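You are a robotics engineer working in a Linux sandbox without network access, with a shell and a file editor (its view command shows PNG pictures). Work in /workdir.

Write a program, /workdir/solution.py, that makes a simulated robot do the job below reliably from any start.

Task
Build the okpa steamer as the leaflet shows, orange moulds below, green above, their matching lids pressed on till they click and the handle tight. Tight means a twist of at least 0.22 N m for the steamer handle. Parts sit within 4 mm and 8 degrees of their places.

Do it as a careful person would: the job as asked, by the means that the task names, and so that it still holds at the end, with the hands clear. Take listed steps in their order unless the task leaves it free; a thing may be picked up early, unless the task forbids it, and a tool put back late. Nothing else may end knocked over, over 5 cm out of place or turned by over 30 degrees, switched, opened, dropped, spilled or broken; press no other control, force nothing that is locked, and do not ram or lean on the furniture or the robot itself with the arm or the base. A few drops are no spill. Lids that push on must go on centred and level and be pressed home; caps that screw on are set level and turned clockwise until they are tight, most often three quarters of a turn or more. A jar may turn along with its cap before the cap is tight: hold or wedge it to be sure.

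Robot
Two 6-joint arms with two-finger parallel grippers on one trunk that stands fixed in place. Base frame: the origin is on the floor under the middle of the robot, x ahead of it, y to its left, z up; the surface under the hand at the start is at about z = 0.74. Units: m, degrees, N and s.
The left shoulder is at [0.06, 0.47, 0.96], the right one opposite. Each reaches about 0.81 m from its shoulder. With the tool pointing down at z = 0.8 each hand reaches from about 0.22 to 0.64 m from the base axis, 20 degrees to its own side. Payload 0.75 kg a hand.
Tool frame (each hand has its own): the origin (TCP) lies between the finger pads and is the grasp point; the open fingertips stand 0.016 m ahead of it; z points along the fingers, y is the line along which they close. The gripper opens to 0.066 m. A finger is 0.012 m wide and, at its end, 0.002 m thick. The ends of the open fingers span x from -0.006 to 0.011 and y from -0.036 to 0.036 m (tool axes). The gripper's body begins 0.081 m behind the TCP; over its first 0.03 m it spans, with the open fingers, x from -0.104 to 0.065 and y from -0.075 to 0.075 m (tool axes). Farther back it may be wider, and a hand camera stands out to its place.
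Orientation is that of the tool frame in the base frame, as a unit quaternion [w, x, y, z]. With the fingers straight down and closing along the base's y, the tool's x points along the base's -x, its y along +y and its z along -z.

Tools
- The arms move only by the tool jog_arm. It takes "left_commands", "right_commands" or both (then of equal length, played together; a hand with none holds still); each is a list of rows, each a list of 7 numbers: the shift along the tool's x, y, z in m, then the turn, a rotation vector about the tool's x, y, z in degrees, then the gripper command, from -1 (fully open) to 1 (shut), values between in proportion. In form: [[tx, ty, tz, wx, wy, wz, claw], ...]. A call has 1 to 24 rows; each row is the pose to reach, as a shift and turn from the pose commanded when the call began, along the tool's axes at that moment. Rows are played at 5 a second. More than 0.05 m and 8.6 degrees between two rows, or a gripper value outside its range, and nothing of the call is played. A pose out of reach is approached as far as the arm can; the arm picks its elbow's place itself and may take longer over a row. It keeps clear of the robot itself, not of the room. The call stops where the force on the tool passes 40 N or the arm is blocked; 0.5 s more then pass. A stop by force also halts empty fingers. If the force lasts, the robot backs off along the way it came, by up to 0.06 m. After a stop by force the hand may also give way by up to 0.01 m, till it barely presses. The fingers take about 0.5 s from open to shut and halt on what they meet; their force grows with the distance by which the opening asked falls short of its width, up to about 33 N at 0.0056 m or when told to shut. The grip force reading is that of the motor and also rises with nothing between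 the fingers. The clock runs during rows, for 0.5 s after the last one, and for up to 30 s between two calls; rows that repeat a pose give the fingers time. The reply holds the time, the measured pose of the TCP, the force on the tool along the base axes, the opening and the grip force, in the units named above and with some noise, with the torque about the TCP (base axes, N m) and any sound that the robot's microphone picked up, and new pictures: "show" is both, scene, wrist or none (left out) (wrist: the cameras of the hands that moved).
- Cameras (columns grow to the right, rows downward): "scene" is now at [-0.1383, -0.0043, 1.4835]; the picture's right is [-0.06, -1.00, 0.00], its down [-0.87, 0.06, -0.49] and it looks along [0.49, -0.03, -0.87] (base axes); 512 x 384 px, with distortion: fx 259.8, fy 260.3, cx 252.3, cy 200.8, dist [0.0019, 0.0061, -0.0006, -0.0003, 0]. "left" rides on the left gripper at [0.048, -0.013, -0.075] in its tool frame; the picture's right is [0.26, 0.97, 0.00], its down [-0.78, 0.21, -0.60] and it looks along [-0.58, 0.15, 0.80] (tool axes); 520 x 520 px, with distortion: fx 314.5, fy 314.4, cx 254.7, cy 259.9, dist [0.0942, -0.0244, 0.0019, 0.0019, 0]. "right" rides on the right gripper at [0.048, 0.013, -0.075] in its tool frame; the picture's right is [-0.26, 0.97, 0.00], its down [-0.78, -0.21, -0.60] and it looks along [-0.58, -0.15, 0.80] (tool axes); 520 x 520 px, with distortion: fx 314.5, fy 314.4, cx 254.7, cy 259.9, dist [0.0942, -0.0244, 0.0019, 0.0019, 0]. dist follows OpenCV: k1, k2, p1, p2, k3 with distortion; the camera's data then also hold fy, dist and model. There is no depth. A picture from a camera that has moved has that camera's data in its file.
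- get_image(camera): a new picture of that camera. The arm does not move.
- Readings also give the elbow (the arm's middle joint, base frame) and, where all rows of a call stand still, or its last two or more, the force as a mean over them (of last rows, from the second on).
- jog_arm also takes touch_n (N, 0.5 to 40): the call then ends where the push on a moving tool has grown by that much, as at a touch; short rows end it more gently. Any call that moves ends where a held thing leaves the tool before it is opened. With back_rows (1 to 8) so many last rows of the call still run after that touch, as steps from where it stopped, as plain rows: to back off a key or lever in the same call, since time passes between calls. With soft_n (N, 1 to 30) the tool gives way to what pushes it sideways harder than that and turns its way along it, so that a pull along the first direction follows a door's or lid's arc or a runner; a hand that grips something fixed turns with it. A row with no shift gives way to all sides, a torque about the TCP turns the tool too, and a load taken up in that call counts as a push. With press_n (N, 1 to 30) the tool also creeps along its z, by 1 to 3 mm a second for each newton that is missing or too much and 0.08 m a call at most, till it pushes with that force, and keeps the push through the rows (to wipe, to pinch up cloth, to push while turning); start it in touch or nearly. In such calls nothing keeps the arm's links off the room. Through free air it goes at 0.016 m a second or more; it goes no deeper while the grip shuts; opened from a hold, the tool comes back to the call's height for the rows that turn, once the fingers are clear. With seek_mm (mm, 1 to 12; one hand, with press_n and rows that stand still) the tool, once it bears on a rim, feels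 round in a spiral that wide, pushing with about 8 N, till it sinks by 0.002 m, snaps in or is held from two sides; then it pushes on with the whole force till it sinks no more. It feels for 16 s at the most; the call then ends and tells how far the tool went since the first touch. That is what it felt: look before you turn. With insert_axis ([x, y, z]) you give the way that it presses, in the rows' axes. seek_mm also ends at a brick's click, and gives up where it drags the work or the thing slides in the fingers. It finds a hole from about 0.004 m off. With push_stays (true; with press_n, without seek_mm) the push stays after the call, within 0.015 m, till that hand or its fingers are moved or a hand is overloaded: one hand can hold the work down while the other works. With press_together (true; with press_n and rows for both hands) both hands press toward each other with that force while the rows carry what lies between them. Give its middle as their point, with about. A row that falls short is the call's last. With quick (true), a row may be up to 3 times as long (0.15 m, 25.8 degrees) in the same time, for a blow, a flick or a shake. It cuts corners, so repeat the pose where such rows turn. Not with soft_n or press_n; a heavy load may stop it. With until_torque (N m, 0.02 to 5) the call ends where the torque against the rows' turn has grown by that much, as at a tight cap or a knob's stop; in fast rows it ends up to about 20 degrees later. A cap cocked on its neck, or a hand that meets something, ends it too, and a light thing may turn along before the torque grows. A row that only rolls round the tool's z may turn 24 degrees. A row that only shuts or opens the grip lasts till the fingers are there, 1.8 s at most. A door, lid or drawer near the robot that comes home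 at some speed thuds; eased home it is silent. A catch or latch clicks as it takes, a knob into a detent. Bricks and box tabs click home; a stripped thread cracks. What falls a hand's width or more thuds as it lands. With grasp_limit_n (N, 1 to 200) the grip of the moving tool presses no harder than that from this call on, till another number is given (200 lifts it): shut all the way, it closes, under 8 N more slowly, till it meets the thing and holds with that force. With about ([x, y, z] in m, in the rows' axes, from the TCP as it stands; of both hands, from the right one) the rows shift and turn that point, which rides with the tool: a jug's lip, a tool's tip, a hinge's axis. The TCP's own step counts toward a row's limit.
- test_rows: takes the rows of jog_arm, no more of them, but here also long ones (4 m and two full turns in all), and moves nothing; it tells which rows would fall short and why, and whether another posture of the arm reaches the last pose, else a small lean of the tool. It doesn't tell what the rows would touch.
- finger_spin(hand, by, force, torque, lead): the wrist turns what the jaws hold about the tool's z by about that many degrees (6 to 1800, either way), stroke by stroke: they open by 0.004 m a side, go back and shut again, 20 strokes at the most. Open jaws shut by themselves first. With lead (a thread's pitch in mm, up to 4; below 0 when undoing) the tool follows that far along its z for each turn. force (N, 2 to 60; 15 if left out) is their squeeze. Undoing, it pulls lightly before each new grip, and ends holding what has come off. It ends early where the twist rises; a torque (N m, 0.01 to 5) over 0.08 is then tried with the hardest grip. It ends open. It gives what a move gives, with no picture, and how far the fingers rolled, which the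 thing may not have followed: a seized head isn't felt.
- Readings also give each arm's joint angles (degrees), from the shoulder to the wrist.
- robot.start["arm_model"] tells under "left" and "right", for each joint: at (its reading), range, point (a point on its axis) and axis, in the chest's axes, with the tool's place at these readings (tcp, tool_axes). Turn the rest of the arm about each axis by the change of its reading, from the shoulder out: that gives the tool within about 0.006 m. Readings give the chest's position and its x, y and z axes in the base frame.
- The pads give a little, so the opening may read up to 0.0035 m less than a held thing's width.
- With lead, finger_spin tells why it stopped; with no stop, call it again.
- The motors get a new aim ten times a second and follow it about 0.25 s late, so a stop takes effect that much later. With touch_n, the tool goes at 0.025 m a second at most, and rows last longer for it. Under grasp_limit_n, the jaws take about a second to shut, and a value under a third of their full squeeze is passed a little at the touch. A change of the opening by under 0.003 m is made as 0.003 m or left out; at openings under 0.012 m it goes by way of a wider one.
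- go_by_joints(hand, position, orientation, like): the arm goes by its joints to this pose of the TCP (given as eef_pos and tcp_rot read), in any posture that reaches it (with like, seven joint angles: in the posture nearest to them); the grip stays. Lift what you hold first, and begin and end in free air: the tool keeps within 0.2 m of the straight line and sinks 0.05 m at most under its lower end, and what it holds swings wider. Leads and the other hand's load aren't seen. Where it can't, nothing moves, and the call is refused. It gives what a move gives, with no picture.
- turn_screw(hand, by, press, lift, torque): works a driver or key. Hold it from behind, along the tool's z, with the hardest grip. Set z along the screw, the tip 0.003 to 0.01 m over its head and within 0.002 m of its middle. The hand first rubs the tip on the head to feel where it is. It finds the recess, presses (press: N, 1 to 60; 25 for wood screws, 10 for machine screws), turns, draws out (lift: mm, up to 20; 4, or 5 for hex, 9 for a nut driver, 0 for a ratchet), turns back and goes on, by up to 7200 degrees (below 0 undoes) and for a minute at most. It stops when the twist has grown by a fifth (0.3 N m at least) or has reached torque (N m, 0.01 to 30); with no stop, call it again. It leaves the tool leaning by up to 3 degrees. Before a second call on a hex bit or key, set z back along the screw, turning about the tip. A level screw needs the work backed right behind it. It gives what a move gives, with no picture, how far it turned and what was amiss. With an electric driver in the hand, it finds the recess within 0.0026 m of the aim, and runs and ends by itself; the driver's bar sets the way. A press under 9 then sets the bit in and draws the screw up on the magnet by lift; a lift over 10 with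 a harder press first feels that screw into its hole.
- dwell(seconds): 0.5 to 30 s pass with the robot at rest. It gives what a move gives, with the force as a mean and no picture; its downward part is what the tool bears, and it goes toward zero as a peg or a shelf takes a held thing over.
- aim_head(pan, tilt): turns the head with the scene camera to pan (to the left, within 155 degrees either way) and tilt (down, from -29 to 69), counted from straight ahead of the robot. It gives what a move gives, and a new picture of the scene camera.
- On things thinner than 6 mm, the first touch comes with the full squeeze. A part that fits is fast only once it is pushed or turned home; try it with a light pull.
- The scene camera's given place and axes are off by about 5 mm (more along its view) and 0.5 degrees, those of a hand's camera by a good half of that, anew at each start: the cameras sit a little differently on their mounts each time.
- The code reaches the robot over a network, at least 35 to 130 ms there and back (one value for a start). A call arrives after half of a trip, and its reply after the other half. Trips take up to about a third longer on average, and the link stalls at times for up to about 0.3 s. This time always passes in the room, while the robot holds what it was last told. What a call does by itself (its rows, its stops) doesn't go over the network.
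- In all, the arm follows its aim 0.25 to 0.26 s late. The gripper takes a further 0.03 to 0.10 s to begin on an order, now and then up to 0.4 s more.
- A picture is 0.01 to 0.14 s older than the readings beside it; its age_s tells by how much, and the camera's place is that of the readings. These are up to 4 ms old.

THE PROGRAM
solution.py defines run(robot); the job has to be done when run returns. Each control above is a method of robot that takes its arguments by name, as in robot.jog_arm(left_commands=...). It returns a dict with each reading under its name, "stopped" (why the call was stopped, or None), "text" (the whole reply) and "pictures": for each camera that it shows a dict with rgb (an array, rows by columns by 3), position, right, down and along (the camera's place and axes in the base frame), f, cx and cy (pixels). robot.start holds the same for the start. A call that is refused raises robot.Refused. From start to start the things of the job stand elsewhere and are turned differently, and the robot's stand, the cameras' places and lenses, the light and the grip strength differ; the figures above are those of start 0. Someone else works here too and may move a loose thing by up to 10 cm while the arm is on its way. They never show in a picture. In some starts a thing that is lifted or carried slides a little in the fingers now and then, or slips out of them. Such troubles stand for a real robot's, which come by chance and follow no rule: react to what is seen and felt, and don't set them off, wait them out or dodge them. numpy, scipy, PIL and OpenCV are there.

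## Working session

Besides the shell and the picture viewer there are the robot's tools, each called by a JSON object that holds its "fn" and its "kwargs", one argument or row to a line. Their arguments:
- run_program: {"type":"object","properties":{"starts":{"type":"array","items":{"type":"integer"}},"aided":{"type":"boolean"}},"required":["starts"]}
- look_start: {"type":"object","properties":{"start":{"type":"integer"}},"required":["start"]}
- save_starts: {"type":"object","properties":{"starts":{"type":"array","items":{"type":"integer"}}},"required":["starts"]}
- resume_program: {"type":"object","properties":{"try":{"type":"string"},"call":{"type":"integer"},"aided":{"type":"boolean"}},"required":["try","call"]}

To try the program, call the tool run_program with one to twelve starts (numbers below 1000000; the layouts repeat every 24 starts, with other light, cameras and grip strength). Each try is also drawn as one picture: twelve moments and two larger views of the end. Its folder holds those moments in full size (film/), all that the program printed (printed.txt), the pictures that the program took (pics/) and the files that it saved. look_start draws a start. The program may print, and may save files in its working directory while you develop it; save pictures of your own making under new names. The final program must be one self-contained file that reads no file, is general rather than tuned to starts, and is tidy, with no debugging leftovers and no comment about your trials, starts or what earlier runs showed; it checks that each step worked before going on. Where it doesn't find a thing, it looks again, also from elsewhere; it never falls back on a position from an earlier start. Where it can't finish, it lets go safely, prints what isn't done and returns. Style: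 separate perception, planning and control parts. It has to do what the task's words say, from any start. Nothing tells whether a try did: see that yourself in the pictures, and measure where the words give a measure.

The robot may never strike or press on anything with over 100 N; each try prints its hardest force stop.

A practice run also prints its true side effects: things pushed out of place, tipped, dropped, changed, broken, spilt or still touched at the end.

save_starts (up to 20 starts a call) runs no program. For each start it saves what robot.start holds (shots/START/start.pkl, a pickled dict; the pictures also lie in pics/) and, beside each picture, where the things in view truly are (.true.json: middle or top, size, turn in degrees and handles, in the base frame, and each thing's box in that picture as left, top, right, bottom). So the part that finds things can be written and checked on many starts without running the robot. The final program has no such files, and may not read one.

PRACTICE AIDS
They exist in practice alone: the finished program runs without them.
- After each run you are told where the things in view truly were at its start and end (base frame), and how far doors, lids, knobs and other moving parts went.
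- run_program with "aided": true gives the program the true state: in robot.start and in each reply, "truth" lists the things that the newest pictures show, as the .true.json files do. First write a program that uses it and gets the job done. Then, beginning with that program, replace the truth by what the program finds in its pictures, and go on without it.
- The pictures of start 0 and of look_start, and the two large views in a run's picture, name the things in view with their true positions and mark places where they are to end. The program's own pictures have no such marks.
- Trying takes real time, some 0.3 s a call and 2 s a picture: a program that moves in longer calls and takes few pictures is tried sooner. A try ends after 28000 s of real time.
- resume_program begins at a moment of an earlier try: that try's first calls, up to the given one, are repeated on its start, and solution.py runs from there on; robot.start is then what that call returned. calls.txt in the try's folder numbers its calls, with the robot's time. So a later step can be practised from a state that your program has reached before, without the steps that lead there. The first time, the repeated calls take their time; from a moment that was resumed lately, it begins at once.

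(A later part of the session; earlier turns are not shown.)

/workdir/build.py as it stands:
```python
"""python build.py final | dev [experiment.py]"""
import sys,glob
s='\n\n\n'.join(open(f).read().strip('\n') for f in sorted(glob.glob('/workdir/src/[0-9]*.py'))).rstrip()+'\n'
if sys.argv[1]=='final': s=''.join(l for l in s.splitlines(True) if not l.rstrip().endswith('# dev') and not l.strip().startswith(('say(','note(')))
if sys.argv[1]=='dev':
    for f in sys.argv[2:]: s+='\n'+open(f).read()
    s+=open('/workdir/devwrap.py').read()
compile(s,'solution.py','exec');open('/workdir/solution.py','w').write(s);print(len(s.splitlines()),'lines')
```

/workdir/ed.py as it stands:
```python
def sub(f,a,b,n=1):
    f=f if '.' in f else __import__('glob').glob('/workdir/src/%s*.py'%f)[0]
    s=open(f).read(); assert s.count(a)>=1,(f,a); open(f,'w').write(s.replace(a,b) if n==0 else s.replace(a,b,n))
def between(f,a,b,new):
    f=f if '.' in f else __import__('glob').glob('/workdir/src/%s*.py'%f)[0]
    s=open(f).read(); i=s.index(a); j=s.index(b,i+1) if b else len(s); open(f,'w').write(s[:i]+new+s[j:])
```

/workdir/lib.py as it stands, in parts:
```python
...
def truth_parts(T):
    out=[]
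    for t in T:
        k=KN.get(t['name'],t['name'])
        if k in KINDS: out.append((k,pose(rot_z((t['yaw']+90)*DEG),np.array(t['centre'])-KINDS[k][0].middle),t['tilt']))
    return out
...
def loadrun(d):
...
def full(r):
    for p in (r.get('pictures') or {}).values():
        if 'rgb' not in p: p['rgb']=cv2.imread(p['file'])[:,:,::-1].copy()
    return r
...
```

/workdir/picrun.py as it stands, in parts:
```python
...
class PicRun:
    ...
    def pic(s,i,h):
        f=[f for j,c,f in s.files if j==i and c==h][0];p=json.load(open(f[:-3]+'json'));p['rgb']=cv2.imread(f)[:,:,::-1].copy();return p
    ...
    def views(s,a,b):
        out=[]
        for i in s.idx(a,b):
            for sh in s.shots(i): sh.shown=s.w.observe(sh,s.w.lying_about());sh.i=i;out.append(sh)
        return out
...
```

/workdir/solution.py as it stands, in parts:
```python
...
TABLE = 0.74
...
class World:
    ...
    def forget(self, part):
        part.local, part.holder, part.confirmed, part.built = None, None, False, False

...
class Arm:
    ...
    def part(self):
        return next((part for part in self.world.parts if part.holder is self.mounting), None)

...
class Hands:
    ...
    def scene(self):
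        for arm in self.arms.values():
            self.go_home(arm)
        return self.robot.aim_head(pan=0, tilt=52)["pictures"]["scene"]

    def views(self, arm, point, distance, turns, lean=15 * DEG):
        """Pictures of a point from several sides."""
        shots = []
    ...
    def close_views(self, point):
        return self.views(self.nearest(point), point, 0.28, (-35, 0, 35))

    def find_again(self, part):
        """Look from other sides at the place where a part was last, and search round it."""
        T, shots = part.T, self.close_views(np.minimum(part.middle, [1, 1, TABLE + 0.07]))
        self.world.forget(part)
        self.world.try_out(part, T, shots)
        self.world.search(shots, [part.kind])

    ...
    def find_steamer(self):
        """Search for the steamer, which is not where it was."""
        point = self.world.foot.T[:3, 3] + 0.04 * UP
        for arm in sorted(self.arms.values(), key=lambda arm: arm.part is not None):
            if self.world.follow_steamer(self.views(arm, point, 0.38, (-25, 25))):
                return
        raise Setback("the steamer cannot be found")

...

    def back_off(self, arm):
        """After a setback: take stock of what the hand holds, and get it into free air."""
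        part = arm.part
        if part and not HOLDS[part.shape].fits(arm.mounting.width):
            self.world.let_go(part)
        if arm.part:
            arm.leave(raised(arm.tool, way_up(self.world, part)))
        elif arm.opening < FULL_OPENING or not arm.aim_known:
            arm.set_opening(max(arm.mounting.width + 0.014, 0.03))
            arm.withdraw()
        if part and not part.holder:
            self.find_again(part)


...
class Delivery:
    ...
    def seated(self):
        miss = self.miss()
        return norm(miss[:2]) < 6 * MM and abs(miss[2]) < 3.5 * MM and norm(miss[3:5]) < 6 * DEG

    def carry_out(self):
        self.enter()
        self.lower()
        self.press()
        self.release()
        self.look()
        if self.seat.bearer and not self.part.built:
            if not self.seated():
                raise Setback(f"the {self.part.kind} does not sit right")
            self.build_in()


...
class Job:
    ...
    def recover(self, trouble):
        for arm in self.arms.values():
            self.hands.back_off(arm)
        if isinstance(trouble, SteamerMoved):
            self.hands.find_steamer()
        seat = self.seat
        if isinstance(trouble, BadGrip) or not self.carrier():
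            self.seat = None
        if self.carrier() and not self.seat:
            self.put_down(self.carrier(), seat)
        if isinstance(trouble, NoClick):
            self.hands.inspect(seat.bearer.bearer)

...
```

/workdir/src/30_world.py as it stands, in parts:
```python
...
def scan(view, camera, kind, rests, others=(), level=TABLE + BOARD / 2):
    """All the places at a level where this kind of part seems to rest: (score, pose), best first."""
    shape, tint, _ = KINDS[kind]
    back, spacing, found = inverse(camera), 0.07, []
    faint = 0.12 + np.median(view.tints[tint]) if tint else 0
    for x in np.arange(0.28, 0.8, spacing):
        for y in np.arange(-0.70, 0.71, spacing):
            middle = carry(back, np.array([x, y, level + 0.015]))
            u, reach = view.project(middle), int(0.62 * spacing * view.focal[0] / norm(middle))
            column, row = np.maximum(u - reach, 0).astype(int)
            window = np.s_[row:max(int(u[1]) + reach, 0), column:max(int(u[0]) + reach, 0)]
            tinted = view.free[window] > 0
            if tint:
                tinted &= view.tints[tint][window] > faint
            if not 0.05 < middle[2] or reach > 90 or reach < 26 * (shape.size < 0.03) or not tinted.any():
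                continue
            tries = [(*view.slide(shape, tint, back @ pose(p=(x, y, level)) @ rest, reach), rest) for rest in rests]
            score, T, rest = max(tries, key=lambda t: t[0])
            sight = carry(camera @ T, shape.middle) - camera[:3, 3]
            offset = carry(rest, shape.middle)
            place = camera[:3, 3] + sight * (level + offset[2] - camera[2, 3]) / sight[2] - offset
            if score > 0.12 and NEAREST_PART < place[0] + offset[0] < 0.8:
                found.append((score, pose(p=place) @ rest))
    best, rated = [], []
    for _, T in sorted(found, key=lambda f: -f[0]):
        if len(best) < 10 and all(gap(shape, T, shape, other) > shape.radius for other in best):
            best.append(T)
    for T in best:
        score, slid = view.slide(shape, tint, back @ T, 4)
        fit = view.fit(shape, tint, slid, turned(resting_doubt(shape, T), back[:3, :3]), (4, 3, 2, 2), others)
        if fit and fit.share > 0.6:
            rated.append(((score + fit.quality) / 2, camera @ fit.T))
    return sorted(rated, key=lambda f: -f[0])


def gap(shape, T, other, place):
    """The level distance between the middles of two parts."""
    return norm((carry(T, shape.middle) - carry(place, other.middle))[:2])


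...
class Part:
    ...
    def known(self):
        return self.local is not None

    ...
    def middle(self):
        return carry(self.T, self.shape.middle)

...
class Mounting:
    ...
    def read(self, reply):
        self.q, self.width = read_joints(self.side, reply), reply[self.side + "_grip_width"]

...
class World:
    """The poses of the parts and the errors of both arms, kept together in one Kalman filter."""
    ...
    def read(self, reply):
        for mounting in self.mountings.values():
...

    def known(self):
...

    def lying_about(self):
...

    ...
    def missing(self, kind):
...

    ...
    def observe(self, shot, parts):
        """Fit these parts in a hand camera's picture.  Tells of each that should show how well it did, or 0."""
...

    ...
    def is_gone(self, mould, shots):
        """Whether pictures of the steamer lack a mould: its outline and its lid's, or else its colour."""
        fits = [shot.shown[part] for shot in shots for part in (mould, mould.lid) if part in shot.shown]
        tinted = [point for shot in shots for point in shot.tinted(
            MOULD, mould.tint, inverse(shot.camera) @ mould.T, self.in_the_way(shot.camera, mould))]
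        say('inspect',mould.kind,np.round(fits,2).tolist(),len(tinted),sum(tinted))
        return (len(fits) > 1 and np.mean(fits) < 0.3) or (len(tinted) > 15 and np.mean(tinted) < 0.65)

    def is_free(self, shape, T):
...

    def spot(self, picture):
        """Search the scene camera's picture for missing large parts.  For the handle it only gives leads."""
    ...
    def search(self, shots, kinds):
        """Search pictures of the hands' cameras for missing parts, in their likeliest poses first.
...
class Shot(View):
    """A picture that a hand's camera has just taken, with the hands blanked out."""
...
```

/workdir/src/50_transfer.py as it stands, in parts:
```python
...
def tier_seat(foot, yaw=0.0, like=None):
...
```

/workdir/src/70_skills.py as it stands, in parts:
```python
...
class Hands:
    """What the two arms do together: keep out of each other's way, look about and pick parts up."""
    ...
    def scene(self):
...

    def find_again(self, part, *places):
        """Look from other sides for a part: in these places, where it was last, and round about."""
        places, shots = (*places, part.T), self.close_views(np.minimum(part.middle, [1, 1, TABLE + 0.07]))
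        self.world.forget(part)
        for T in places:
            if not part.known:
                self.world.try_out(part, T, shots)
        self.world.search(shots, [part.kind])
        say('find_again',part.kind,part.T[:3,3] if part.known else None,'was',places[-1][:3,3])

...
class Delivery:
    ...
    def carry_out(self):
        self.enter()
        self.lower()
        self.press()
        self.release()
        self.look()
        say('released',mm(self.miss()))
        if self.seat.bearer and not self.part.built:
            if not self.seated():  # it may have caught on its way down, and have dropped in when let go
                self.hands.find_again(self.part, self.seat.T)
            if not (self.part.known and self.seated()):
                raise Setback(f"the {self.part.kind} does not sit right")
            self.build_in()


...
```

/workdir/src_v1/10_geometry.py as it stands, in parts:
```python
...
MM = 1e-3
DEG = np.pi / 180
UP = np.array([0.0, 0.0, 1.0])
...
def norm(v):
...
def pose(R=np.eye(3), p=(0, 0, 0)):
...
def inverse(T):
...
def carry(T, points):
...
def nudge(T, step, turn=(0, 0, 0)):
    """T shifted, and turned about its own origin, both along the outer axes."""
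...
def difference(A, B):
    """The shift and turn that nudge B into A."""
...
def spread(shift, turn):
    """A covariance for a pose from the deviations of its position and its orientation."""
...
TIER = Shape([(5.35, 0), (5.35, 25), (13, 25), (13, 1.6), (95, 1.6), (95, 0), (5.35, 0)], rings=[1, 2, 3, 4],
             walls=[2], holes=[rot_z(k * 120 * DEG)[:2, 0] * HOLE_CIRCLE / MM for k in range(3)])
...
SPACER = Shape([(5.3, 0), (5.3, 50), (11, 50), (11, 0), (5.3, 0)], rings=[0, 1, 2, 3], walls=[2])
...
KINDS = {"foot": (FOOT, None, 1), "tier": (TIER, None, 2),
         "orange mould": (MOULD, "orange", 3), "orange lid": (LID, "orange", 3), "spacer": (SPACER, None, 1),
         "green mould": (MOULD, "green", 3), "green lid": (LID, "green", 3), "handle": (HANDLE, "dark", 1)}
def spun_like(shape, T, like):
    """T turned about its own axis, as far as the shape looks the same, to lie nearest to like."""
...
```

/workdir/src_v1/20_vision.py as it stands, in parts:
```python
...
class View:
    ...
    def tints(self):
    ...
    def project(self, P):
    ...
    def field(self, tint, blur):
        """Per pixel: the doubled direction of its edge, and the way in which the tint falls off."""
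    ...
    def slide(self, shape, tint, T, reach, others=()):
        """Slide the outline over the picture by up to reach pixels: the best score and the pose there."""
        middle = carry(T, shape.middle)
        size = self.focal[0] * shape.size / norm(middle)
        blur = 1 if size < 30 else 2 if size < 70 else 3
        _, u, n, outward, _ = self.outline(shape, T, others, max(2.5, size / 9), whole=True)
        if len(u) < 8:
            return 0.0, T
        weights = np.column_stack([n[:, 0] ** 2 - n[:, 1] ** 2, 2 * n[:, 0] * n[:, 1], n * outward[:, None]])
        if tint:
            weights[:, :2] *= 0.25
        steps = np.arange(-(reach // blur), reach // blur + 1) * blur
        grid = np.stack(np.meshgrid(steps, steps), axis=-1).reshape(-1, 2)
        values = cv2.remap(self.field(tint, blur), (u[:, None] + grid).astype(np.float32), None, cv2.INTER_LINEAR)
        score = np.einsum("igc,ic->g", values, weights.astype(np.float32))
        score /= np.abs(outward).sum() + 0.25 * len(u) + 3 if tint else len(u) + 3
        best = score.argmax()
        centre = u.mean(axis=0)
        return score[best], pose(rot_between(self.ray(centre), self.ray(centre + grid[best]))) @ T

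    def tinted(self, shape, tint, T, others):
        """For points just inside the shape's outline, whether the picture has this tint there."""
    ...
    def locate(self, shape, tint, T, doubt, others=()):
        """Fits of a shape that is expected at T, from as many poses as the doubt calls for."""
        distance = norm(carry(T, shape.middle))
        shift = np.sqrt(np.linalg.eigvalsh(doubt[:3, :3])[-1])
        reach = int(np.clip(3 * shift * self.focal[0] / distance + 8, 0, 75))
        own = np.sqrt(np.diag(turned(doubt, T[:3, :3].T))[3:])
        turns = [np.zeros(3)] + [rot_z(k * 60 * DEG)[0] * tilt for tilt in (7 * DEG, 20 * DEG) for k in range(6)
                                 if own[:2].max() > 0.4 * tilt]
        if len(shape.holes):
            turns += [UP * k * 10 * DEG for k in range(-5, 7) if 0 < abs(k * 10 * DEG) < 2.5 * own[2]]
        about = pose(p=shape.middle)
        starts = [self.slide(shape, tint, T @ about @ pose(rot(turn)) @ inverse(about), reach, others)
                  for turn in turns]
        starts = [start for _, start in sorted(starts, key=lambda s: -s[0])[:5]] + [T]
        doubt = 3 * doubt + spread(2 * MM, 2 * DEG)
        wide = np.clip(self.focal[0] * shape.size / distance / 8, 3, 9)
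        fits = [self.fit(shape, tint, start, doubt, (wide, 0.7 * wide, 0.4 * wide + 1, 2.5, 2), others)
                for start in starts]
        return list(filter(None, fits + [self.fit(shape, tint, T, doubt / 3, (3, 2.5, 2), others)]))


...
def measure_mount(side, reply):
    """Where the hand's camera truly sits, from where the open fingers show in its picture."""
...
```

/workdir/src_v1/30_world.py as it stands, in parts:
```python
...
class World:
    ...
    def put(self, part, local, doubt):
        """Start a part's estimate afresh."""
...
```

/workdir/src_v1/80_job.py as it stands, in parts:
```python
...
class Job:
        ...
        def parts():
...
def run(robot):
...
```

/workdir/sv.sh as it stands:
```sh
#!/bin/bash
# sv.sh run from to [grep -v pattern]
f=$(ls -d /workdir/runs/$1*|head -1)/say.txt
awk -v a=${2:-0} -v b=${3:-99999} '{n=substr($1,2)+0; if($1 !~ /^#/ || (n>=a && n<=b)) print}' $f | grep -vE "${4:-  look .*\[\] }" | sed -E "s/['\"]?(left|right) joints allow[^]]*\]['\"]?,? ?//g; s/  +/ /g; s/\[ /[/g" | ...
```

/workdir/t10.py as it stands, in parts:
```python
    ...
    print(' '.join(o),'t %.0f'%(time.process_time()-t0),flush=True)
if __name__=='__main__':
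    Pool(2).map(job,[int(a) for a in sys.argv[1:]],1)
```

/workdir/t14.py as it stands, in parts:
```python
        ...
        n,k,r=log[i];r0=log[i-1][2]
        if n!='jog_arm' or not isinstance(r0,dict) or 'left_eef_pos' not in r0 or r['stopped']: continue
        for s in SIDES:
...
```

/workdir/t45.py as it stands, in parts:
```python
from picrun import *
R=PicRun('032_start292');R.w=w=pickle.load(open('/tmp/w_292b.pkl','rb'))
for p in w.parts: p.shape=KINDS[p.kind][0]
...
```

View /tmp/s.png

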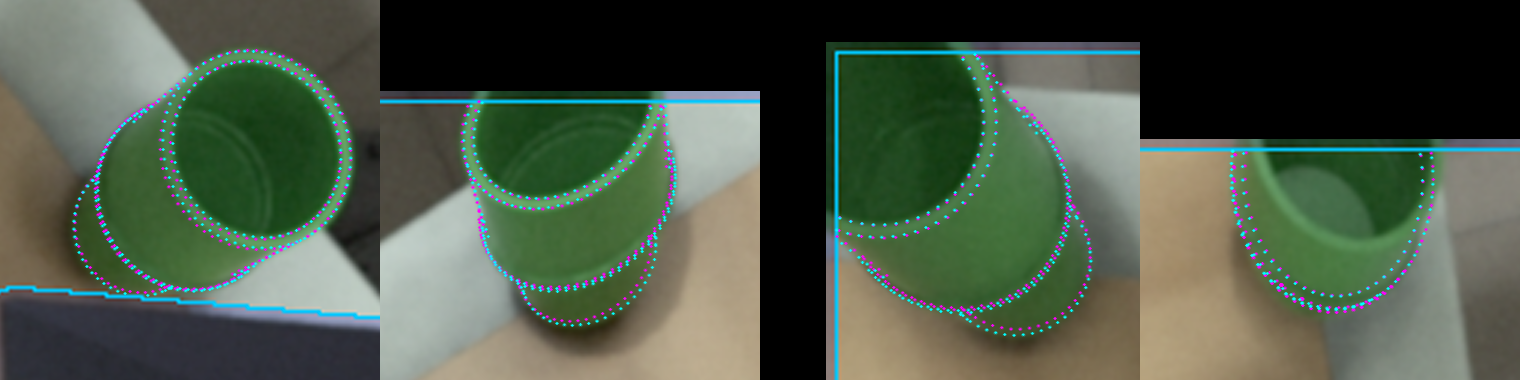

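```bash
cd /workdir && export OMP_NUM_THREADS=1 OPENBLAS_NUM_THREADS=1 && grep -n "^def scan" -A22 src/30_world.py | head -30 && python - <<'E'
from ed import *
sub('30','''    back, spacing, found = inverse(camera), 0.07, []
''','''    back, spacing, found = inverse(camera), 0.07, []
    corners = np.array(list(itertools.product((-0.5, 0.5), (-0.5, 0.5), (0,)))) * spacing @ back[:3, :3].T
''')
sub('30','''            u, reach = view.project(middle), int(0.62 * spacing * view.focal[0] / norm(middle))
''','''            u = view.project(middle)
            reach = min(int(np.abs(view.project(middle + corners) - u).max()) + 3, 90)
''')
sub('30','''            if not 0.05 < middle[2] or reach > 90 or reach < 26 * (shape.size < 0.03) or not tinted.any():
''','''            if middle[2] < 0.05 or not 0.15 < norm(middle) < (0.52 if shape is SPACER else np.inf) or not tinted.any():
''')
E
cat > t18.py <<'E'
# replay the first survey of runs offline: t18.py run...
from picrun import *
from multiprocessing import Pool
import resource
def replay(run):
    t=time.process_time();lay=int(run.split('start')[1])%24
    if os.path.exists(f'runs/{run}/log.pkl'):
        log,notes=loadrun(run);w=World();st=full(log[0][2]);w.read(st)
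        for s,m in w.mountings.items(): m.camera=measure_mount(s,st)
        shots=[];per={'left':0,'right':0}
        for n,k,r in log[1:60]:
            if not isinstance(r,dict): continue
            if 'left_eef_pos' in r: w.read(r)
            for c,p in full(r).get('pictures',{}).items():
                if c=='scene': w.spot(p) if not shots else None
                elif per[c]<9 and not(c=='left' and per['right']): per[c]+=1;shots.append(Shot(w,c,p));w.observe(shots[-1],w.lying_about())
            if len(shots)>=18: break
    else:
        R=PicRun(run);w=R.w;w.spot(R.pic(3,'scene'));shots=R.views(4,58)
    T=json.load(open(glob.glob(f'shots/{lay}/pics/*scene.true.json')[0]));T=T if isinstance(T,list) else T.get('things') or list(T.values())[0]
    truth=truth_parts(T);t1=time.process_time();passes=[];old=w.finds
    def finds(shots,kind,rests):
        passes.append(kind);return old(shots,kind,rests)
    w.finds=finds
    leads=w.search(shots,KINDS)
    later=[k for i,k in enumerate(passes) if k in passes[:i]]
    bad=[(p.kind,np.round(p.middle,2).tolist()) for p in w.known() if p.kind!='handle' and min([gap(p.shape,p.T,p.shape,X) for k,X,_ in truth if k==p.kind]+[9])>.014]
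    h=w.parts[-1]
    print(run,lay,len(shots),'%.0f+%.0f s'%(t1-t,time.process_time()-t1),resource.getrusage(0).ru_maxrss//1024,'MB later',later,'missing',[p.kind for p in w.parts if not p.known],'bad',bad,'leads',len(leads),'handle',np.round(h.middle,2) if h.known else None,flush=True)
if __name__=='__main__':
    runs=[os.path.basename(d) for a in sys.argv[1:] for d in sorted(glob.glob('runs/*'+a+'*'))]
    Pool(2,maxtasksperchild=1).map(replay,runs,1)
E
time python t18.py 032_start311 032_start292 020_start180 020_start190 020_start191 022_start200 022_start215 026_start244 026_start251 026_start263
```

```text
38:def scan(view, camera, kind, rests, others=(), level=TABLE + BOARD / 2):
39-    """All the places at a level where this kind of part seems to rest: (score, pose), best first."""
40-    shape, tint, _ = KINDS[kind]
41-    back, spacing, found = inverse(camera), 0.07, []
42-    faint = 0.12 + np.median(view.tints[tint]) if tint else 0
43-    for x in np.arange(0.28, 0.8, spacing):
44-        for y in np.arange(-0.70, 0.71, spacing):
45-            middle = carry(back, np.array([x, y, level + 0.015]))
46-            u, reach = view.project(middle), int(0.62 * spacing * view.focal[0] / norm(middle))
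47-            column, row = np.maximum(u - reach, 0).astype(int)
48-            window = np.s_[row:max(int(u[1]) + reach, 0), column:max(int(u[0]) + reach, 0)]
49-            tinted = view.free[window] > 0
50-            if tint:
51-                tinted &= view.tints[tint][window] > faint
52-            if not 0.05 < middle[2] or reach > 90 or reach < 26 * (shape.size < 0.03) or not tinted.any():
53-                continue
54-            tries = [(*view.slide(shape, tint, back @ pose(p=(x, y, level)) @ rest, reach), rest) for rest in rests]
55-            score, T, rest = max(tries, key=lambda t: t[0])
56-            sight = carry(camera @ T, shape.middle) - camera[:3, 3]
57-            offset = carry(rest, shape.middle)
58-            place = camera[:3, 3] + sight * (level + offset[2] - camera[2, 3]) / sight[2] - offset
59-            if score > 0.12 and NEAREST_PART < place[0] + offset[0] < 0.8:
60-                found.append((score, pose(p=place) @ rest))
032_start311 23 18 10+108 s 297 MB later [] missing [] bad [] leads 0 handle [ 0.65 -0.05  0.75]
032_start292 4 18 8+161 s 284 MB later [] missing [] bad [] leads 0 handle [ 0.43 -0.43  0.75]
020_start180 12 16 9+146 s 340 MB later [] missing [] bad [] leads 0 handle [ 0.43 -0.05  0.75]
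020_start190 22 18 10+153 s 348 MB later [] missing [] bad [] leads 0 handle [ 0.38 -0.31  0.75]
020_start191 23 18 8+104 s 351 MB later [] missing [] bad [('tier', [0.58, 0.41, 0.75])] leads 0 handle [ 0.65 -0.05  0.76]
Still running in the background as job /tmp/bash_jobs.1000/6ca709659d0c (pid 23739).
```

```bash
cd /workdir && kill -- -$(cat /tmp/bash_jobs.1000/6ca709659d0c/pid); cat /tmp/bash_jobs.1000/6ca709659d0c/stdout | tail -4; export OMP_NUM_THREADS=1 OPENBLAS_NUM_THREADS=1; grep -n "\.slide(" src/*.py; python - <<'E'
from ed import *
sub('20','''        """Slide the outline over the picture by up to reach pixels: the best score and the pose there."""
''','''        """Slide the outline over the picture, by up to each row of reach (pixels): the best score and its pose."""
''')
sub('20','''        steps = np.arange(-(reach // blur), reach // blur + 1) * blur
        grid = np.stack(np.meshgrid(steps, steps), axis=-1).reshape(-1, 2)
        values = cv2.remap(self.field(tint, blur), (u[:, None] + grid).astype(np.float32), None, cv2.INTER_LINEAR)
''','''        steps = np.arange(-(90 // blur), 90 // blur + 1, dtype=np.float32) * blur
        steps = steps[np.abs(steps) <= np.abs(reach).sum(axis=0).max()]
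        grid = np.stack(np.meshgrid(steps, steps), axis=-1).reshape(-1, 2)
        grid = grid[np.abs(grid @ np.linalg.pinv(reach)).T.max(axis=0) < 1.001]
        values = cv2.remap(self.field(tint, blur), u.astype(np.float32)[:, None] + grid, None, cv2.INTER_LINEAR)
''')
sub('20','reach = int(np.clip(3 * shift * self.focal[0] / distance + 8, 0, 75))','reach = np.eye(2) * int(np.clip(3 * shift * self.focal[0] / distance + 8, 0, 75))')
sub('30','view.slide(shape, tint, back @ T, 4)','view.slide(shape, tint, back @ T, 4 * np.eye(2))')
between('30','    corners = np.array(list(itertools.product((-0.5, 0.5)','            tries = [(*view.slide','''    faint = 0.12 + np.median(view.tints[tint]) if tint else 0
    tinted = (view.free > 0) & (view.tints[tint] > faint if tint else True)
    for x in np.arange(0.28, 0.8, spacing):
        for y in np.arange(-0.70, 0.71, spacing):
            middle, sides = carry(back, np.array([x, y, level + 0.015])), 0.58 * spacing * back[:3, :2].T
            if middle[2] < 0.05 or not 0.15 < norm(middle) < (0.52 if shape is SPACER else np.inf):
                continue
            reach = (view.project(middle + sides) - view.project(middle - sides)) / 2
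            first, last = np.maximum(view.project(middle) + np.outer((-1, 1), np.abs(reach).sum(axis=0)), 0).astype(int)
            if not tinted[first[1]:last[1], first[0]:last[0]].any():
                continue
''')
E
sed -n '/^def scan/,/^def gap/p' src/30_world.py; (timeout 500 python t18.py 032_start311 032_start292 020_start180 020_start191)
```

```text
032_start292 4 18 8+161 s 284 MB later [] missing [] bad [] leads 0 handle [ 0.43 -0.43  0.75]
020_start180 12 16 9+146 s 340 MB later [] missing [] bad [] leads 0 handle [ 0.43 -0.05  0.75]
020_start190 22 18 10+153 s 348 MB later [] missing [] bad [] leads 0 handle [ 0.38 -0.31  0.75]
020_start191 23 18 8+104 s 351 MB later [] missing [] bad [('tier', [0.58, 0.41, 0.75])] leads 0 handle [ 0.65 -0.05  0.76]
src/20_vision.py:186:        starts = [self.slide(shape, tint, T @ about @ pose(rot(turn)) @ inverse(about), reach, others)
src/30_world.py:56:            tries = [(*view.slide(shape, tint, back @ pose(p=(x, y, level)) @ rest, reach), rest) for rest in rests]
src/30_world.py:68:        score, slid = view.slide(shape, tint, back @ T, 4)
def scan(view, camera, kind, rests, others=(), level=TABLE + BOARD / 2):
    """All the places at a level where this kind of part seems to rest: (score, pose), best first."""
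    shape, tint, _ = KINDS[kind]
    back, spacing, found = inverse(camera), 0.07, []
    faint = 0.12 + np.median(view.tints[tint]) if tint else 0
    tinted = (view.free > 0) & (view.tints[tint] > faint if tint else True)
    for x in np.arange(0.28, 0.8, spacing):
        for y in np.arange(-0.70, 0.71, spacing):
            middle, sides = carry(back, np.array([x, y, level + 0.015])), 0.58 * spacing * back[:3, :2].T
            if middle[2] < 0.05 or not 0.15 < norm(middle) < (0.52 if shape is SPACER else np.inf):
                continue
            reach = (view.project(middle + sides) - view.project(middle - sides)) / 2
            first, last = np.maximum(view.project(middle) + np.outer((-1, 1), np.abs(reach).sum(axis=0)), 0).astype(int)
            if not tinted[first[1]:last[1], first[0]:last[0]].any():
                continue
            tries = [(*view.slide(shape, tint, back @ pose(p=(x, y, level)) @ rest, reach), rest) for rest in rests]
            score, T, rest = max(tries, key=lambda t: t[0])
            sight = carry(camera @ T, shape.middle) - camera[:3, 3]
            offset = carry(rest, shape.middle)
            place = camera[:3, 3] + sight * (level + offset[2] - camera[2, 3]) / sight[2] - offset
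            if score > 0.12 and NEAREST_PART < place[0] + offset[0] < 0.8:
                found.append((score, pose(p=place) @ rest))
    best, rated = [], []
    for _, T in sorted(found, key=lambda f: -f[0]):
        if len(best) < 10 and all(gap(shape, T, shape, other) > shape.radius for other in best):
            best.append(T)
    for T in best:
        score, slid = view.slide(shape, tint, back @ T, 4 * np.eye(2))
        fit = view.fit(shape, tint, slid, turned(resting_doubt(shape, T), back[:3, :3]), (4, 3, 2, 2), others)
        if fit and fit.share > 0.6:
            rated.append(((score + fit.quality) / 2, camera @ fit.T))
    return sorted(rated, key=lambda f: -f[0])


def gap(shape, T, other, place):
032_start311 23 18 8+70 s 228 MB later [] missing [] bad [] leads 0 handle [ 0.65 -0.05  0.75]
020_start180 12 16 7+108 s 268 MB later [] missing [] bad [] leads 0 handle [ 0.43 -0.05  0.75]
032_start292 4 18 7+216 s 238 MB later ['handle'] missing [] bad [] leads 0 handle [ 0.43 -0.43  0.75]
020_start191 23 18 7+112 s 266 MB later ['green mould'] missing [] bad [('tier', [0.58, 0.41, 0.75]), ('tier', [0.58, -0.38, 0.76]), ('orange mould', [0.32, 0.43, 0.77]), ('orange lid', [0.43, 0.42, 0.76]), ('spacer', [0.43, 0.32, 0.77]), ('green lid', [0.76, -0.22, 0.76])] leads 0 handle [ 0.66 -0.05  0.76]
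```

```bash
cd /workdir && export OMP_NUM_THREADS=1 OPENBLAS_NUM_THREADS=1; (python t18.py 020_start190 022_start200 022_start215 026_start244 026_start251 026_start263 031_start264 031_start277 > /tmp/t18.out 2>&1 &) ; python - <<'E'
import glob,re,numpy as np,collections
R=collections.defaultdict(list)
for f in sorted(glob.glob('runs/02[0236]*/say.txt')+glob.glob('runs/031*/say.txt')):
    ph=None
    for l in open(f):
        if '=====' in l: ph=l.split()[2] if l.split()[2] in('tier','spacer','handle') else l.split()[3]
        m=re.match(r'#(\d+) down \[(.*)\]',l)
        if m: R[ph].append((np.array(m[2].split(),float),f[5:17],m[1]))
for k,v in R.items():
    A=np.array([a for a,*_ in v]);print(k,len(v),'z pct',np.percentile(A[:,2],[0,5,50,95,100]),'xy',np.percentile(np.hypot(A[:,0],A[:,1]),[50,95,100]).round(1),'tilt',np.percentile(np.hypot(A[:,3],A[:,4]),[50,95,100]).round(1))
    for a,f,n in v:
        if a[2]>3: print('   ',f,n,a)
E
```

```text
None 13 z pct [-3.   -1.08  4.8   9.94 10.  ] xy [1.4 3.5 4.4] tilt [0.1 0.5 0.6]
    022_start202 72 [ 0.6  0.9  9.9  0.   0.1 -0.1]
    022_start204 66 [ 2.7 -1.2  4.6  0.1 -0.  -0.1]
    022_start215 134 [ 0.6  0.9  6.4  0.  -0.  -0.4]
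    026_start250 71 [ 1.1  1.  10.   0.2  0.4 -0.1]
    026_start252 65 [-0.4 -1.3  4.8 -0.3  0.2  0.1]
    026_start263 137 [ 0.8  1.7  5.8 -0.1 -0.   0.1]
    031_start274 72 [ 1.5  1.5  9.  -0.  -0.1  0.1]
    031_start276 63 [ 1.4  1.1  5.4  0.  -0.3 -0.2]
tier 124 z pct [-1.9   -0.355  1.15   3.455  9.6  ] xy [0.7 2.7 6.1] tilt [0.2 0.4 1.2]
    020_start185 307 [ 2.7 -2.6  9.6 -0.8 -0.4 -0. ]
    020_start186 268 [ 1.   0.2  3.5  0.3 -0.3  0.3]
    020_start191 132 [ 0.8 -1.   3.1 -0.1 -0.1 -0.2]
    022_start200 317 [ 2.5  3.4  6.6  0.4 -0.4  0.1]
    022_start214 308 [-0.6  0.5  3.2  0.  -0.   0.2]
    023_start233 316 [ 2.  -2.5  9.  -0.7 -0.5 -0.1]
    031_start267 294 [ 0.2  1.7  4.5  0.2 -0.1  0.2]
    031_start269 293 [-0.1  0.9  3.1  0.2 -0.4  0.2]
    031_start272 317 [ 2.8  2.6  5.4  0.5 -0.7  0.2]
    031_start281 328 [ 3.1 -5.3  9.6 -1.  -0.7  0. ]
mould 351 z pct [-2.8 -0.9  0.4  2.2  5.5] xy [0.9 2.3 4.6] tilt [0.2 0.5 0.9]
    020_start182 130 [ 0.9 -1.2  3.2 -0.1 -0.2  0. ]
    020_start183 125 [ 1.8 -2.3  3.6 -0.3 -0.4  0. ]
    022_start200 163 [ 1.5 -1.4  3.4 -0.4 -0.5 -0. ]
    022_start203 374 [ 1.4 -0.1  3.4 -0.1 -0.5 -0. ]
    023_start217 142 [ 1.9 -2.5  5.1 -0.3 -0.8 -0. ]
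    023_start219 93 [ 0.9 -0.7  5.5 -0.1 -0.4 -0. ]
    023_start234 153 [ 2.2 -1.9  3.8 -0.3 -0.7 -0. ]
    031_start281 159 [ 2.  -1.6  5.4 -0.5 -0.2 -0. ]
lid 352 z pct [-2.2 -0.7  0.7  1.6  5.5] xy [0.7 1.9 3.4] tilt [0.2 0.4 0.7]
    022_start213 414 [ 1.2  0.4  4.2  0.1 -0.3  0. ]
    023_start232 221 [ 1.4 -1.3  5.5 -0.6 -0.4  0. ]
spacer 61 z pct [-6.3 -1.2  0.2  1.8  3.5] xy [0.5 1.5 2.3] tilt [0.2 0.4 0.6]
    031_start274 287 [ 0.1  0.5  3.5 -0.3 -0.   0. ]
handle 55 z pct [-1.5  -1.4  -0.5   1.76  2.6 ] xy [0.9 2.3 3. ] tilt [0.3 0.6 0.7]
orange 10 z pct [-0.8   -0.485  0.6    1.055  1.1  ] xy [0.7 1.5 1.6] tilt [0.2 0.3 0.3]
green 5 z pct [-0.7  -0.48  0.7   0.88  0.9 ] xy [0.6 0.9 0.9] tilt [0.1 0.2 0.2]
```

```bash
cd /workdir; cat mkstate.py; ls exp; cat exp/e8.py | head -30; W=150 ./sv.sh 031_start281 312 336; cat /tmp/t18.out
```

```text
"""mkstate.py run call -> exp/state.py (state noted after the look at that call)"""
from lib import *
import base64,zlib
run,i=sys.argv[1],int(sys.argv[2]);log,notes=loadrun(run)
st=[n for n in notes if n[0]==i and n[1]=='state']
if st: st=st[-1][2]
else:
    w,_,_=world_at(log,notes,i);C=commands(log)[i];held=sys.argv[3]
    parts=[]
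    for p in w.parts:
        h=p.kind=='handle'
        parts.append((inverse(w.mountings[held].now)@p.T if h else p.local,held if h else None,True,p.known and not h and gap(p.shape,p.T,FOOT,w.foot.T)<.08))
    st=dict(P=w.P,parts=parts,mounts={s:(m.offsets,m.base,m.camera,m.frame) for s,m in w.mountings.items()},
        arms={s:(np.zeros(6),np.zeros(6),0 if s==held else .066,backward(s,C[s]),True) for s in SIDES})
open('exp/state.py','w').write('STATE=%r\n'%base64.b64encode(zlib.compress(pickle.dumps(st))).decode())
calls.py
e1.py
e10.py
e11.py
e12.py
e2.py
e3.py
e4.py
e5.py
e6.py
e7.py
e8.py
e9.py
e_trunk.py
kick.py
state.py
state_012.py
_work=Tightening.work;_count=[0]
def _w(self,friction,press):
    _count[0]+=1
    if _count[0]==4: kick_test(self,50,18)
    return _work(self,friction,press)
Tightening.work=_w
#312 approach tier left lean 15 roll 0 moved [-0. -0.6 0.5 0. 0.2 -0. ]
#314 pick err [0.6 -0.8 0. -0.1 -0.1 -0.1]
#315 width 0.0251
#317 grip change [-0.5 0.1 -0. -0.2 0.7 0.6]
#322 stop tier [0.35 0. 0.74] tilt 0
#327 entry [0.5 -0.7 17.7 -0.2 -0.2 0.1] [0.4 -0.7 17.6 -0.2 -0.2 -0. ]
#328 down [3.1 -5.3 9.6 -1. -0.7 0. ]
#329 pushed 1 [3.4 -5.6 9.6 -1.1 -0.8 -0. ] [-0.4, 1.9, 11.2] 0.0251 []
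#333 released [3.7 -5.8 10.2 -0.2 -0.3 -0.9]
#333 ===== then tier right 0.1
```

```bash
cd /workdir && export OMP_NUM_THREADS=1 OPENBLAS_NUM_THREADS=1 && cat > t47.py <<'E'
from picrun import *
for dz,dyaw in((.025,0),(.028,-8),(.012,3)):
    R=PicRun('032_start292');R.w=w=pickle.load(open('/tmp/w_292b.pkl','rb'))
    for p in w.parts: p.shape=KINDS[p.kind][0]
    foot,lower,upper=w.parts[:3];seat=tier_seat(foot,like=lower)
    w.put(upper,nudge(seat.T,UP*dz,UP*dyaw*DEG),spread(2*MM,2*DEG));upper.confirmed=True
    h=Hands.__new__(Hands);h.world=w;h.close_views=lambda point:R.views(462,466)
    h.find_again(upper,nudge(seat.T,0*UP,UP*dyaw*DEG))
    print(dz,dyaw,upper.known and difference(spun_like(TIER,upper.T,seat.T),seat.T)/[MM,MM,MM,DEG,DEG,DEG])
E
python t47.py; cat /tmp/t18.out
```

```text
0.025 0 [ 0.48  0.86 -0.76 -0.17  0.17  7.44]
0.028 -8 [ 0.63  0.77 -0.69 -0.18  0.13  7.39]
0.012 3 [ 0.54  0.67 -0.79 -0.19  0.13  7.36]
```

```bash
cd /workdir && export OMP_NUM_THREADS=1 OPENBLAS_NUM_THREADS=1 && python - <<'E'
from ed import *
between('70','    def find_again(self, part, *places):','        self.world.forget(part)\n        for T in places','''    def find_again(self, part, seat=None):
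        """Look from other sides at the place where a part was last, and search round it.

        A part that was right over its seat may have dropped in.
        """
        over_seat = seat and gap(part.shape, part.T, part.shape, seat.T) < 0.015
        places = [seat.T, part.T] if over_seat else [part.T]
        shots = self.close_views(np.minimum(part.middle, [1, 1, TABLE + 0.07]))
''')
sub('70','''            if not self.seated():  # it may have caught on its way down, and have dropped in when let go
                self.hands.find_again(self.part, self.seat.T)
''','''            if not self.seated():
                self.hands.find_again(self.part, self.seat)
''')
sub('70','    def back_off(self, arm):','    def back_off(self, arm, seat=None):')
sub('70','''        if part and not part.holder:
            self.find_again(part)''','''        if part and not part.holder:
            self.find_again(part, seat)''')
sub('80','''        for arm in self.arms.values():
            self.hands.back_off(arm)
        if isinstance(trouble, SteamerMoved):
            self.hands.find_steamer()
        seat = self.seat
''','''        seat = self.seat
        for arm in self.arms.values():
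            self.hands.back_off(arm, seat)
        if isinstance(trouble, SteamerMoved):
            self.hands.find_steamer()
''')
E
sed -i 's/h.find_again(upper,nudge(seat.T,0\*UP,UP\*dyaw\*DEG))/h.find_again(upper,seat)/' t47.py; python t47.py; python build.py final; diff final_v1.py solution.py; awk 'length>120' solution.py; cat /tmp/t18.out
```

```text
0.025 0 [ 0.48  0.86 -0.76 -0.17  0.17  7.44]
0.028 -8 [ 0.62  0.79 -0.67 -0.17  0.15  7.44]
0.012 3 [ 0.52  0.67 -0.76 -0.17  0.15  7.37]
2332 lines
456c456
<         """Slide the outline over the picture by up to reach pixels: the best score and the pose there."""
---
>         """Slide the outline over the picture, by up to each row of reach (pixels): the best score and its pose."""
466c466,467
<         steps = np.arange(-(reach // blur), reach // blur + 1) * blur
---
>         steps = np.arange(-(90 // blur), 90 // blur + 1, dtype=np.float32) * blur
>         steps = steps[np.abs(steps) <= np.abs(reach).sum(axis=0).max()]
468c469,470
<         values = cv2.remap(self.field(tint, blur), (u[:, None] + grid).astype(np.float32), None, cv2.INTER_LINEAR)
---
>         grid = grid[np.abs(grid @ np.linalg.pinv(reach)).T.max(axis=0) < 1.001]
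>         values = cv2.remap(self.field(tint, blur), u.astype(np.float32)[:, None] + grid, None, cv2.INTER_LINEAR)
530c532
<         reach = int(np.clip(3 * shift * self.focal[0] / distance + 8, 0, 75))
---
>         reach = np.eye(2) * int(np.clip(3 * shift * self.focal[0] / distance + 8, 0, 75))
576,580c578,580
< def resting_poses(shape, fallen=False):
<     """How a shape may rest about the origin of a level top: as it was laid out, or else after a fall."""
<     def lying(height, slope, count):
<         return [pose(rot_z(2 * np.pi * k / count), UP * height) @ pose(rot_y(np.pi / 2 - slope * DEG))
<                 @ pose(p=-shape.middle) for k in range(count)]
---
> def lying_poses(shape, height, slope, count):
>     return [pose(rot_z(2 * np.pi * k / count), UP * height) @ pose(rot_y(np.pi / 2 - slope * DEG))
>             @ pose(p=-shape.middle) for k in range(count)]
581a582,584
> 
> def resting_poses(shape):
>     """How a shape may have been laid out about the origin of a level top."""
583,585c586,591
<         return [] if fallen else lying(0.0157, 7.3, 14) + [pose()]
<     if not fallen:
<         return [pose(rot_z(k * 15 * DEG)) for k in range(8 if shape is TIER else 1)]
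---
>         return lying_poses(shape, 0.0157, 7.3, 14) + [pose()]
>     return [pose(rot_z(k * 15 * DEG)) for k in range(8 if shape is TIER else 1)]
> 
> 
> def fallen_poses(shape):
>     """How it may rest there after a fall."""
587c593
<         return lying(shape.radius, 0, 14)
---
>         return lying_poses(shape, shape.radius, 0, 14)
589,590c595,604
<         return lying(0.028, 0, 10) + [pose(rot_y(np.pi), UP * shape.height)]
<     return lying(0.015, -55, 8) if shape is LID else []
---
>         return lying_poses(shape, 0.028, 0, 10) + [pose(rot_y(np.pi), UP * shape.height)]
>     return lying_poses(shape, 0.015, -55, 8) if shape is LID else []
> 
> 
> def odd_poses(shape):
>     """How else it may rest: propped on the edge of a board, or lying between the angles given above."""
>     about = pose(p=shape.middle)
>     propped = [about @ pose(rot(rot_z(k * 45 * DEG)[0] * 20 * DEG)) @ inverse(about) for k in range(8)]
>     lying = [rest for rest in resting_poses(shape) + fallen_poses(shape) if abs(rest[2, 2]) < 0.5]
>     return propped * (shape in (MOULD, LID)) + [pose(rot_z(turn * DEG)) @ rest for rest in lying for turn in (-9, 9)]
604a619
>     tinted = (view.free > 0) & (view.tints[tint] > faint if tint else True)
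607,614c622,627
<             middle = carry(back, np.array([x, y, level + 0.015]))
<             u, reach = view.project(middle), int(0.62 * spacing * view.focal[0] / norm(middle))
<             column, row = np.maximum(u - reach, 0).astype(int)
<             window = np.s_[row:max(int(u[1]) + reach, 0), column:max(int(u[0]) + reach, 0)]
<             tinted = view.free[window] > 0
<             if tint:
<                 tinted &= view.tints[tint][window] > faint
<             if not 0.05 < middle[2] or reach > 90 or reach < 26 * (shape.size < 0.03) or not tinted.any():
---
>             middle, sides = carry(back, np.array([x, y, level + 0.015])), 0.58 * spacing * back[:3, :2].T
>             if middle[2] < 0.05 or not 0.15 < norm(middle) < (0.52 if shape is SPACER else np.inf):
>                 continue
>             reach = (view.project(middle + sides) - view.project(middle - sides)) / 2
>             first, last = np.maximum(view.project(middle) + np.outer((-1, 1), np.abs(reach).sum(axis=0)), 0).astype(int)
>             if not tinted[first[1]:last[1], first[0]:last[0]].any():
628c641
<         score, slid = view.slide(shape, tint, back @ T, 4)
---
>         score, slid = view.slide(shape, tint, back @ T, 4 * np.eye(2))
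947c960
<         """Search pictures of the hands' cameras for missing parts: as they were laid out, and then fallen.
---
>         """Search pictures of the hands' cameras for missing parts, in their likeliest poses first.
951,952c964,965
<         leads = []
<         for fallen, kind in itertools.product((False, True), kinds):
---
>         doubtful, leads = [], []
>         for poses, kind in itertools.product((resting_poses, odd_poses, fallen_poses), kinds):
954c967
<             for T, shot in self.finds(shots, kind, resting_poses(shape, fallen)) if self.missing(kind) else ():
---
>             for T, shot in self.finds(shots, kind, poses(shape)) if self.missing(kind) else ():
960,962c973,979
<                     if support and all(norm(carry(T, shape.middle) - point) > 0.05 for _, _, point in leads):
<                         leads.append((support, kind, carry(T, shape.middle)))
<         return [lead[1:] for lead in sorted(leads, key=lambda lead: -lead[0]) if self.missing(lead[1])]
---
>                     doubtful.append((support, kind, T))
>         for support, kind, T in sorted(doubtful, key=lambda find: -find[0]):
>             shape = KINDS[kind][0]
>             point = carry(T, shape.middle)
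>             if support and self.missing(kind) and self.is_free(shape, T):
>                 leads += [(kind, point)] * all(norm(point - other) > 0.05 for _, other in leads)
>         return leads
1361c1378
<         for rest in resting_poses(shape) + resting_poses(shape, fallen=True) * (shape in (MOULD, SPACER)):
---
>         for rest in resting_poses(shape) + fallen_poses(shape) * (shape in (MOULD, SPACER)):
1774,1776c1791,1798
<     def find_again(self, part):
<         """Look from other sides at the place where a part was last, and search round it."""
<         T, shots = part.T, self.close_views(np.minimum(part.middle, [1, 1, TABLE + 0.07]))
---
>     def find_again(self, part, seat=None):
>         """Look from other sides at the place where a part was last, and search round it.
> 
>         A part that was right over its seat may have dropped in.
>         """
>         over_seat = seat and gap(part.shape, part.T, part.shape, seat.T) < 0.015
>         places = [seat.T, part.T] if over_seat else [part.T]
>         shots = self.close_views(np.minimum(part.middle, [1, 1, TABLE + 0.07]))
1778c1800,1802
<         self.world.try_out(part, T, shots)
---
>         for T in places:
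>             if not part.known:
>                 self.world.try_out(part, T, shots)
1843c1867
<     def back_off(self, arm):
---
>     def back_off(self, arm, seat=None):
1854c1878
<             self.find_again(part)
---
>             self.find_again(part, seat)
1993a2018,2019
>                 self.hands.find_again(self.part, self.seat)
>             if not (self.part.known and self.seated()):
2220a2247
>         seat = self.seat
2222c2249
<             self.hands.back_off(arm)
---
>             self.hands.back_off(arm, seat)
2225d2251
<         seat = self.seat
```

```bash
cd /workdir && export OMP_NUM_THREADS=1 OPENBLAS_NUM_THREADS=1 && python - <<'E'
from ed import *
sub('30','''            if support and self.missing(kind) and self.is_free(shape, T):
                leads += [(kind, point)] * all(norm(point - other) > 0.05 for _, other in leads)
''','''            apart = all(norm(point - other) > 0.05 for _, other in leads)
            if support and apart and self.missing(kind) and self.is_free(shape, T):
                leads.append((kind, point))
''')
E
ps aux | grep t18 | head; cat /tmp/t18.out
```

```text
agent    23912  0.0  0.0   4320  2648 ?        S    00:22   0:00 grep t18
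```

```bash
cd /workdir && while pgrep -f t18.py >/dev/null; do sleep 5; done; cat /tmp/t18.out
```

```text
Still running in the background as job /tmp/bash_jobs.1000/fd96922f96a6 (pid 23927).
```

```bash
cd /workdir && kill -- -$(cat /tmp/bash_jobs.1000/fd96922f96a6/pid); cat /tmp/t18.out; ps aux | grep "python.*t18" | grep -v grep | wc -l
```

```text
022_start200 8 18 9+277 s 276 MB later ['handle'] missing [] bad [] leads 0 handle [ 0.31 -0.33  0.75]
020_start190 22 18 8+294 s 258 MB later ['handle'] missing [] bad [] leads 0 handle [ 0.38 -0.31  0.75]
026_start244 4 18 7+116 s 305 MB later [] missing [] bad [] leads 0 handle [ 0.43 -0.42  0.75]
022_start215 23 18 7+142 s 278 MB later ['orange mould'] missing [] bad [] leads 0 handle [ 0.64 -0.05  0.75]
026_start251 11 18 7+111 s 262 MB later [] missing [] bad [] leads 0 handle [ 0.41 -0.07  0.75]
026_start263 23 18 9+111 s 298 MB later ['green mould'] missing [] bad [] leads 0 handle [ 0.65 -0.05  0.75]
031_start277 13 18 9+95 s 281 MB later [] missing [] bad [('green lid', [0.69, -0.12, 0.76])] leads 0 handle [ 0.58 -0.22  0.77]
031_start264 0 18 10+128 s 271 MB later [] missing [] bad [] leads 0 handle [ 0.32 -0.19  0.76]
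0
bash: kill: (-23927) - No such process
```

```bash
cd /workdir && export OMP_NUM_THREADS=1 OPENBLAS_NUM_THREADS=1 && python - <<'E'
import json
T=json.load(open('shots/13/pics/000_scene.true.json'));T=T if isinstance(T,list) else T.get('things') or list(T.values())[0]
print([(t['centre'],t['tilt']) for t in T if t['name']=='green lid'])
E
python build.py final && python -m py_compile solution.py && awk 'length>120' solution.py; cp solution.py final_v2.py; timeout 560 python t11.py 5 2>&1 | tail -5
```

```text
[([0.703, -0.127, 0.752], 0), ([0.517, -0.137, 0.76], 26), ([0.375, -0.182, 0.761], 0)]
2333 lines
Stopped because the handle is stuck above the tier.  Not built in: nothing.  The handle is not tight.
rows 4232
```

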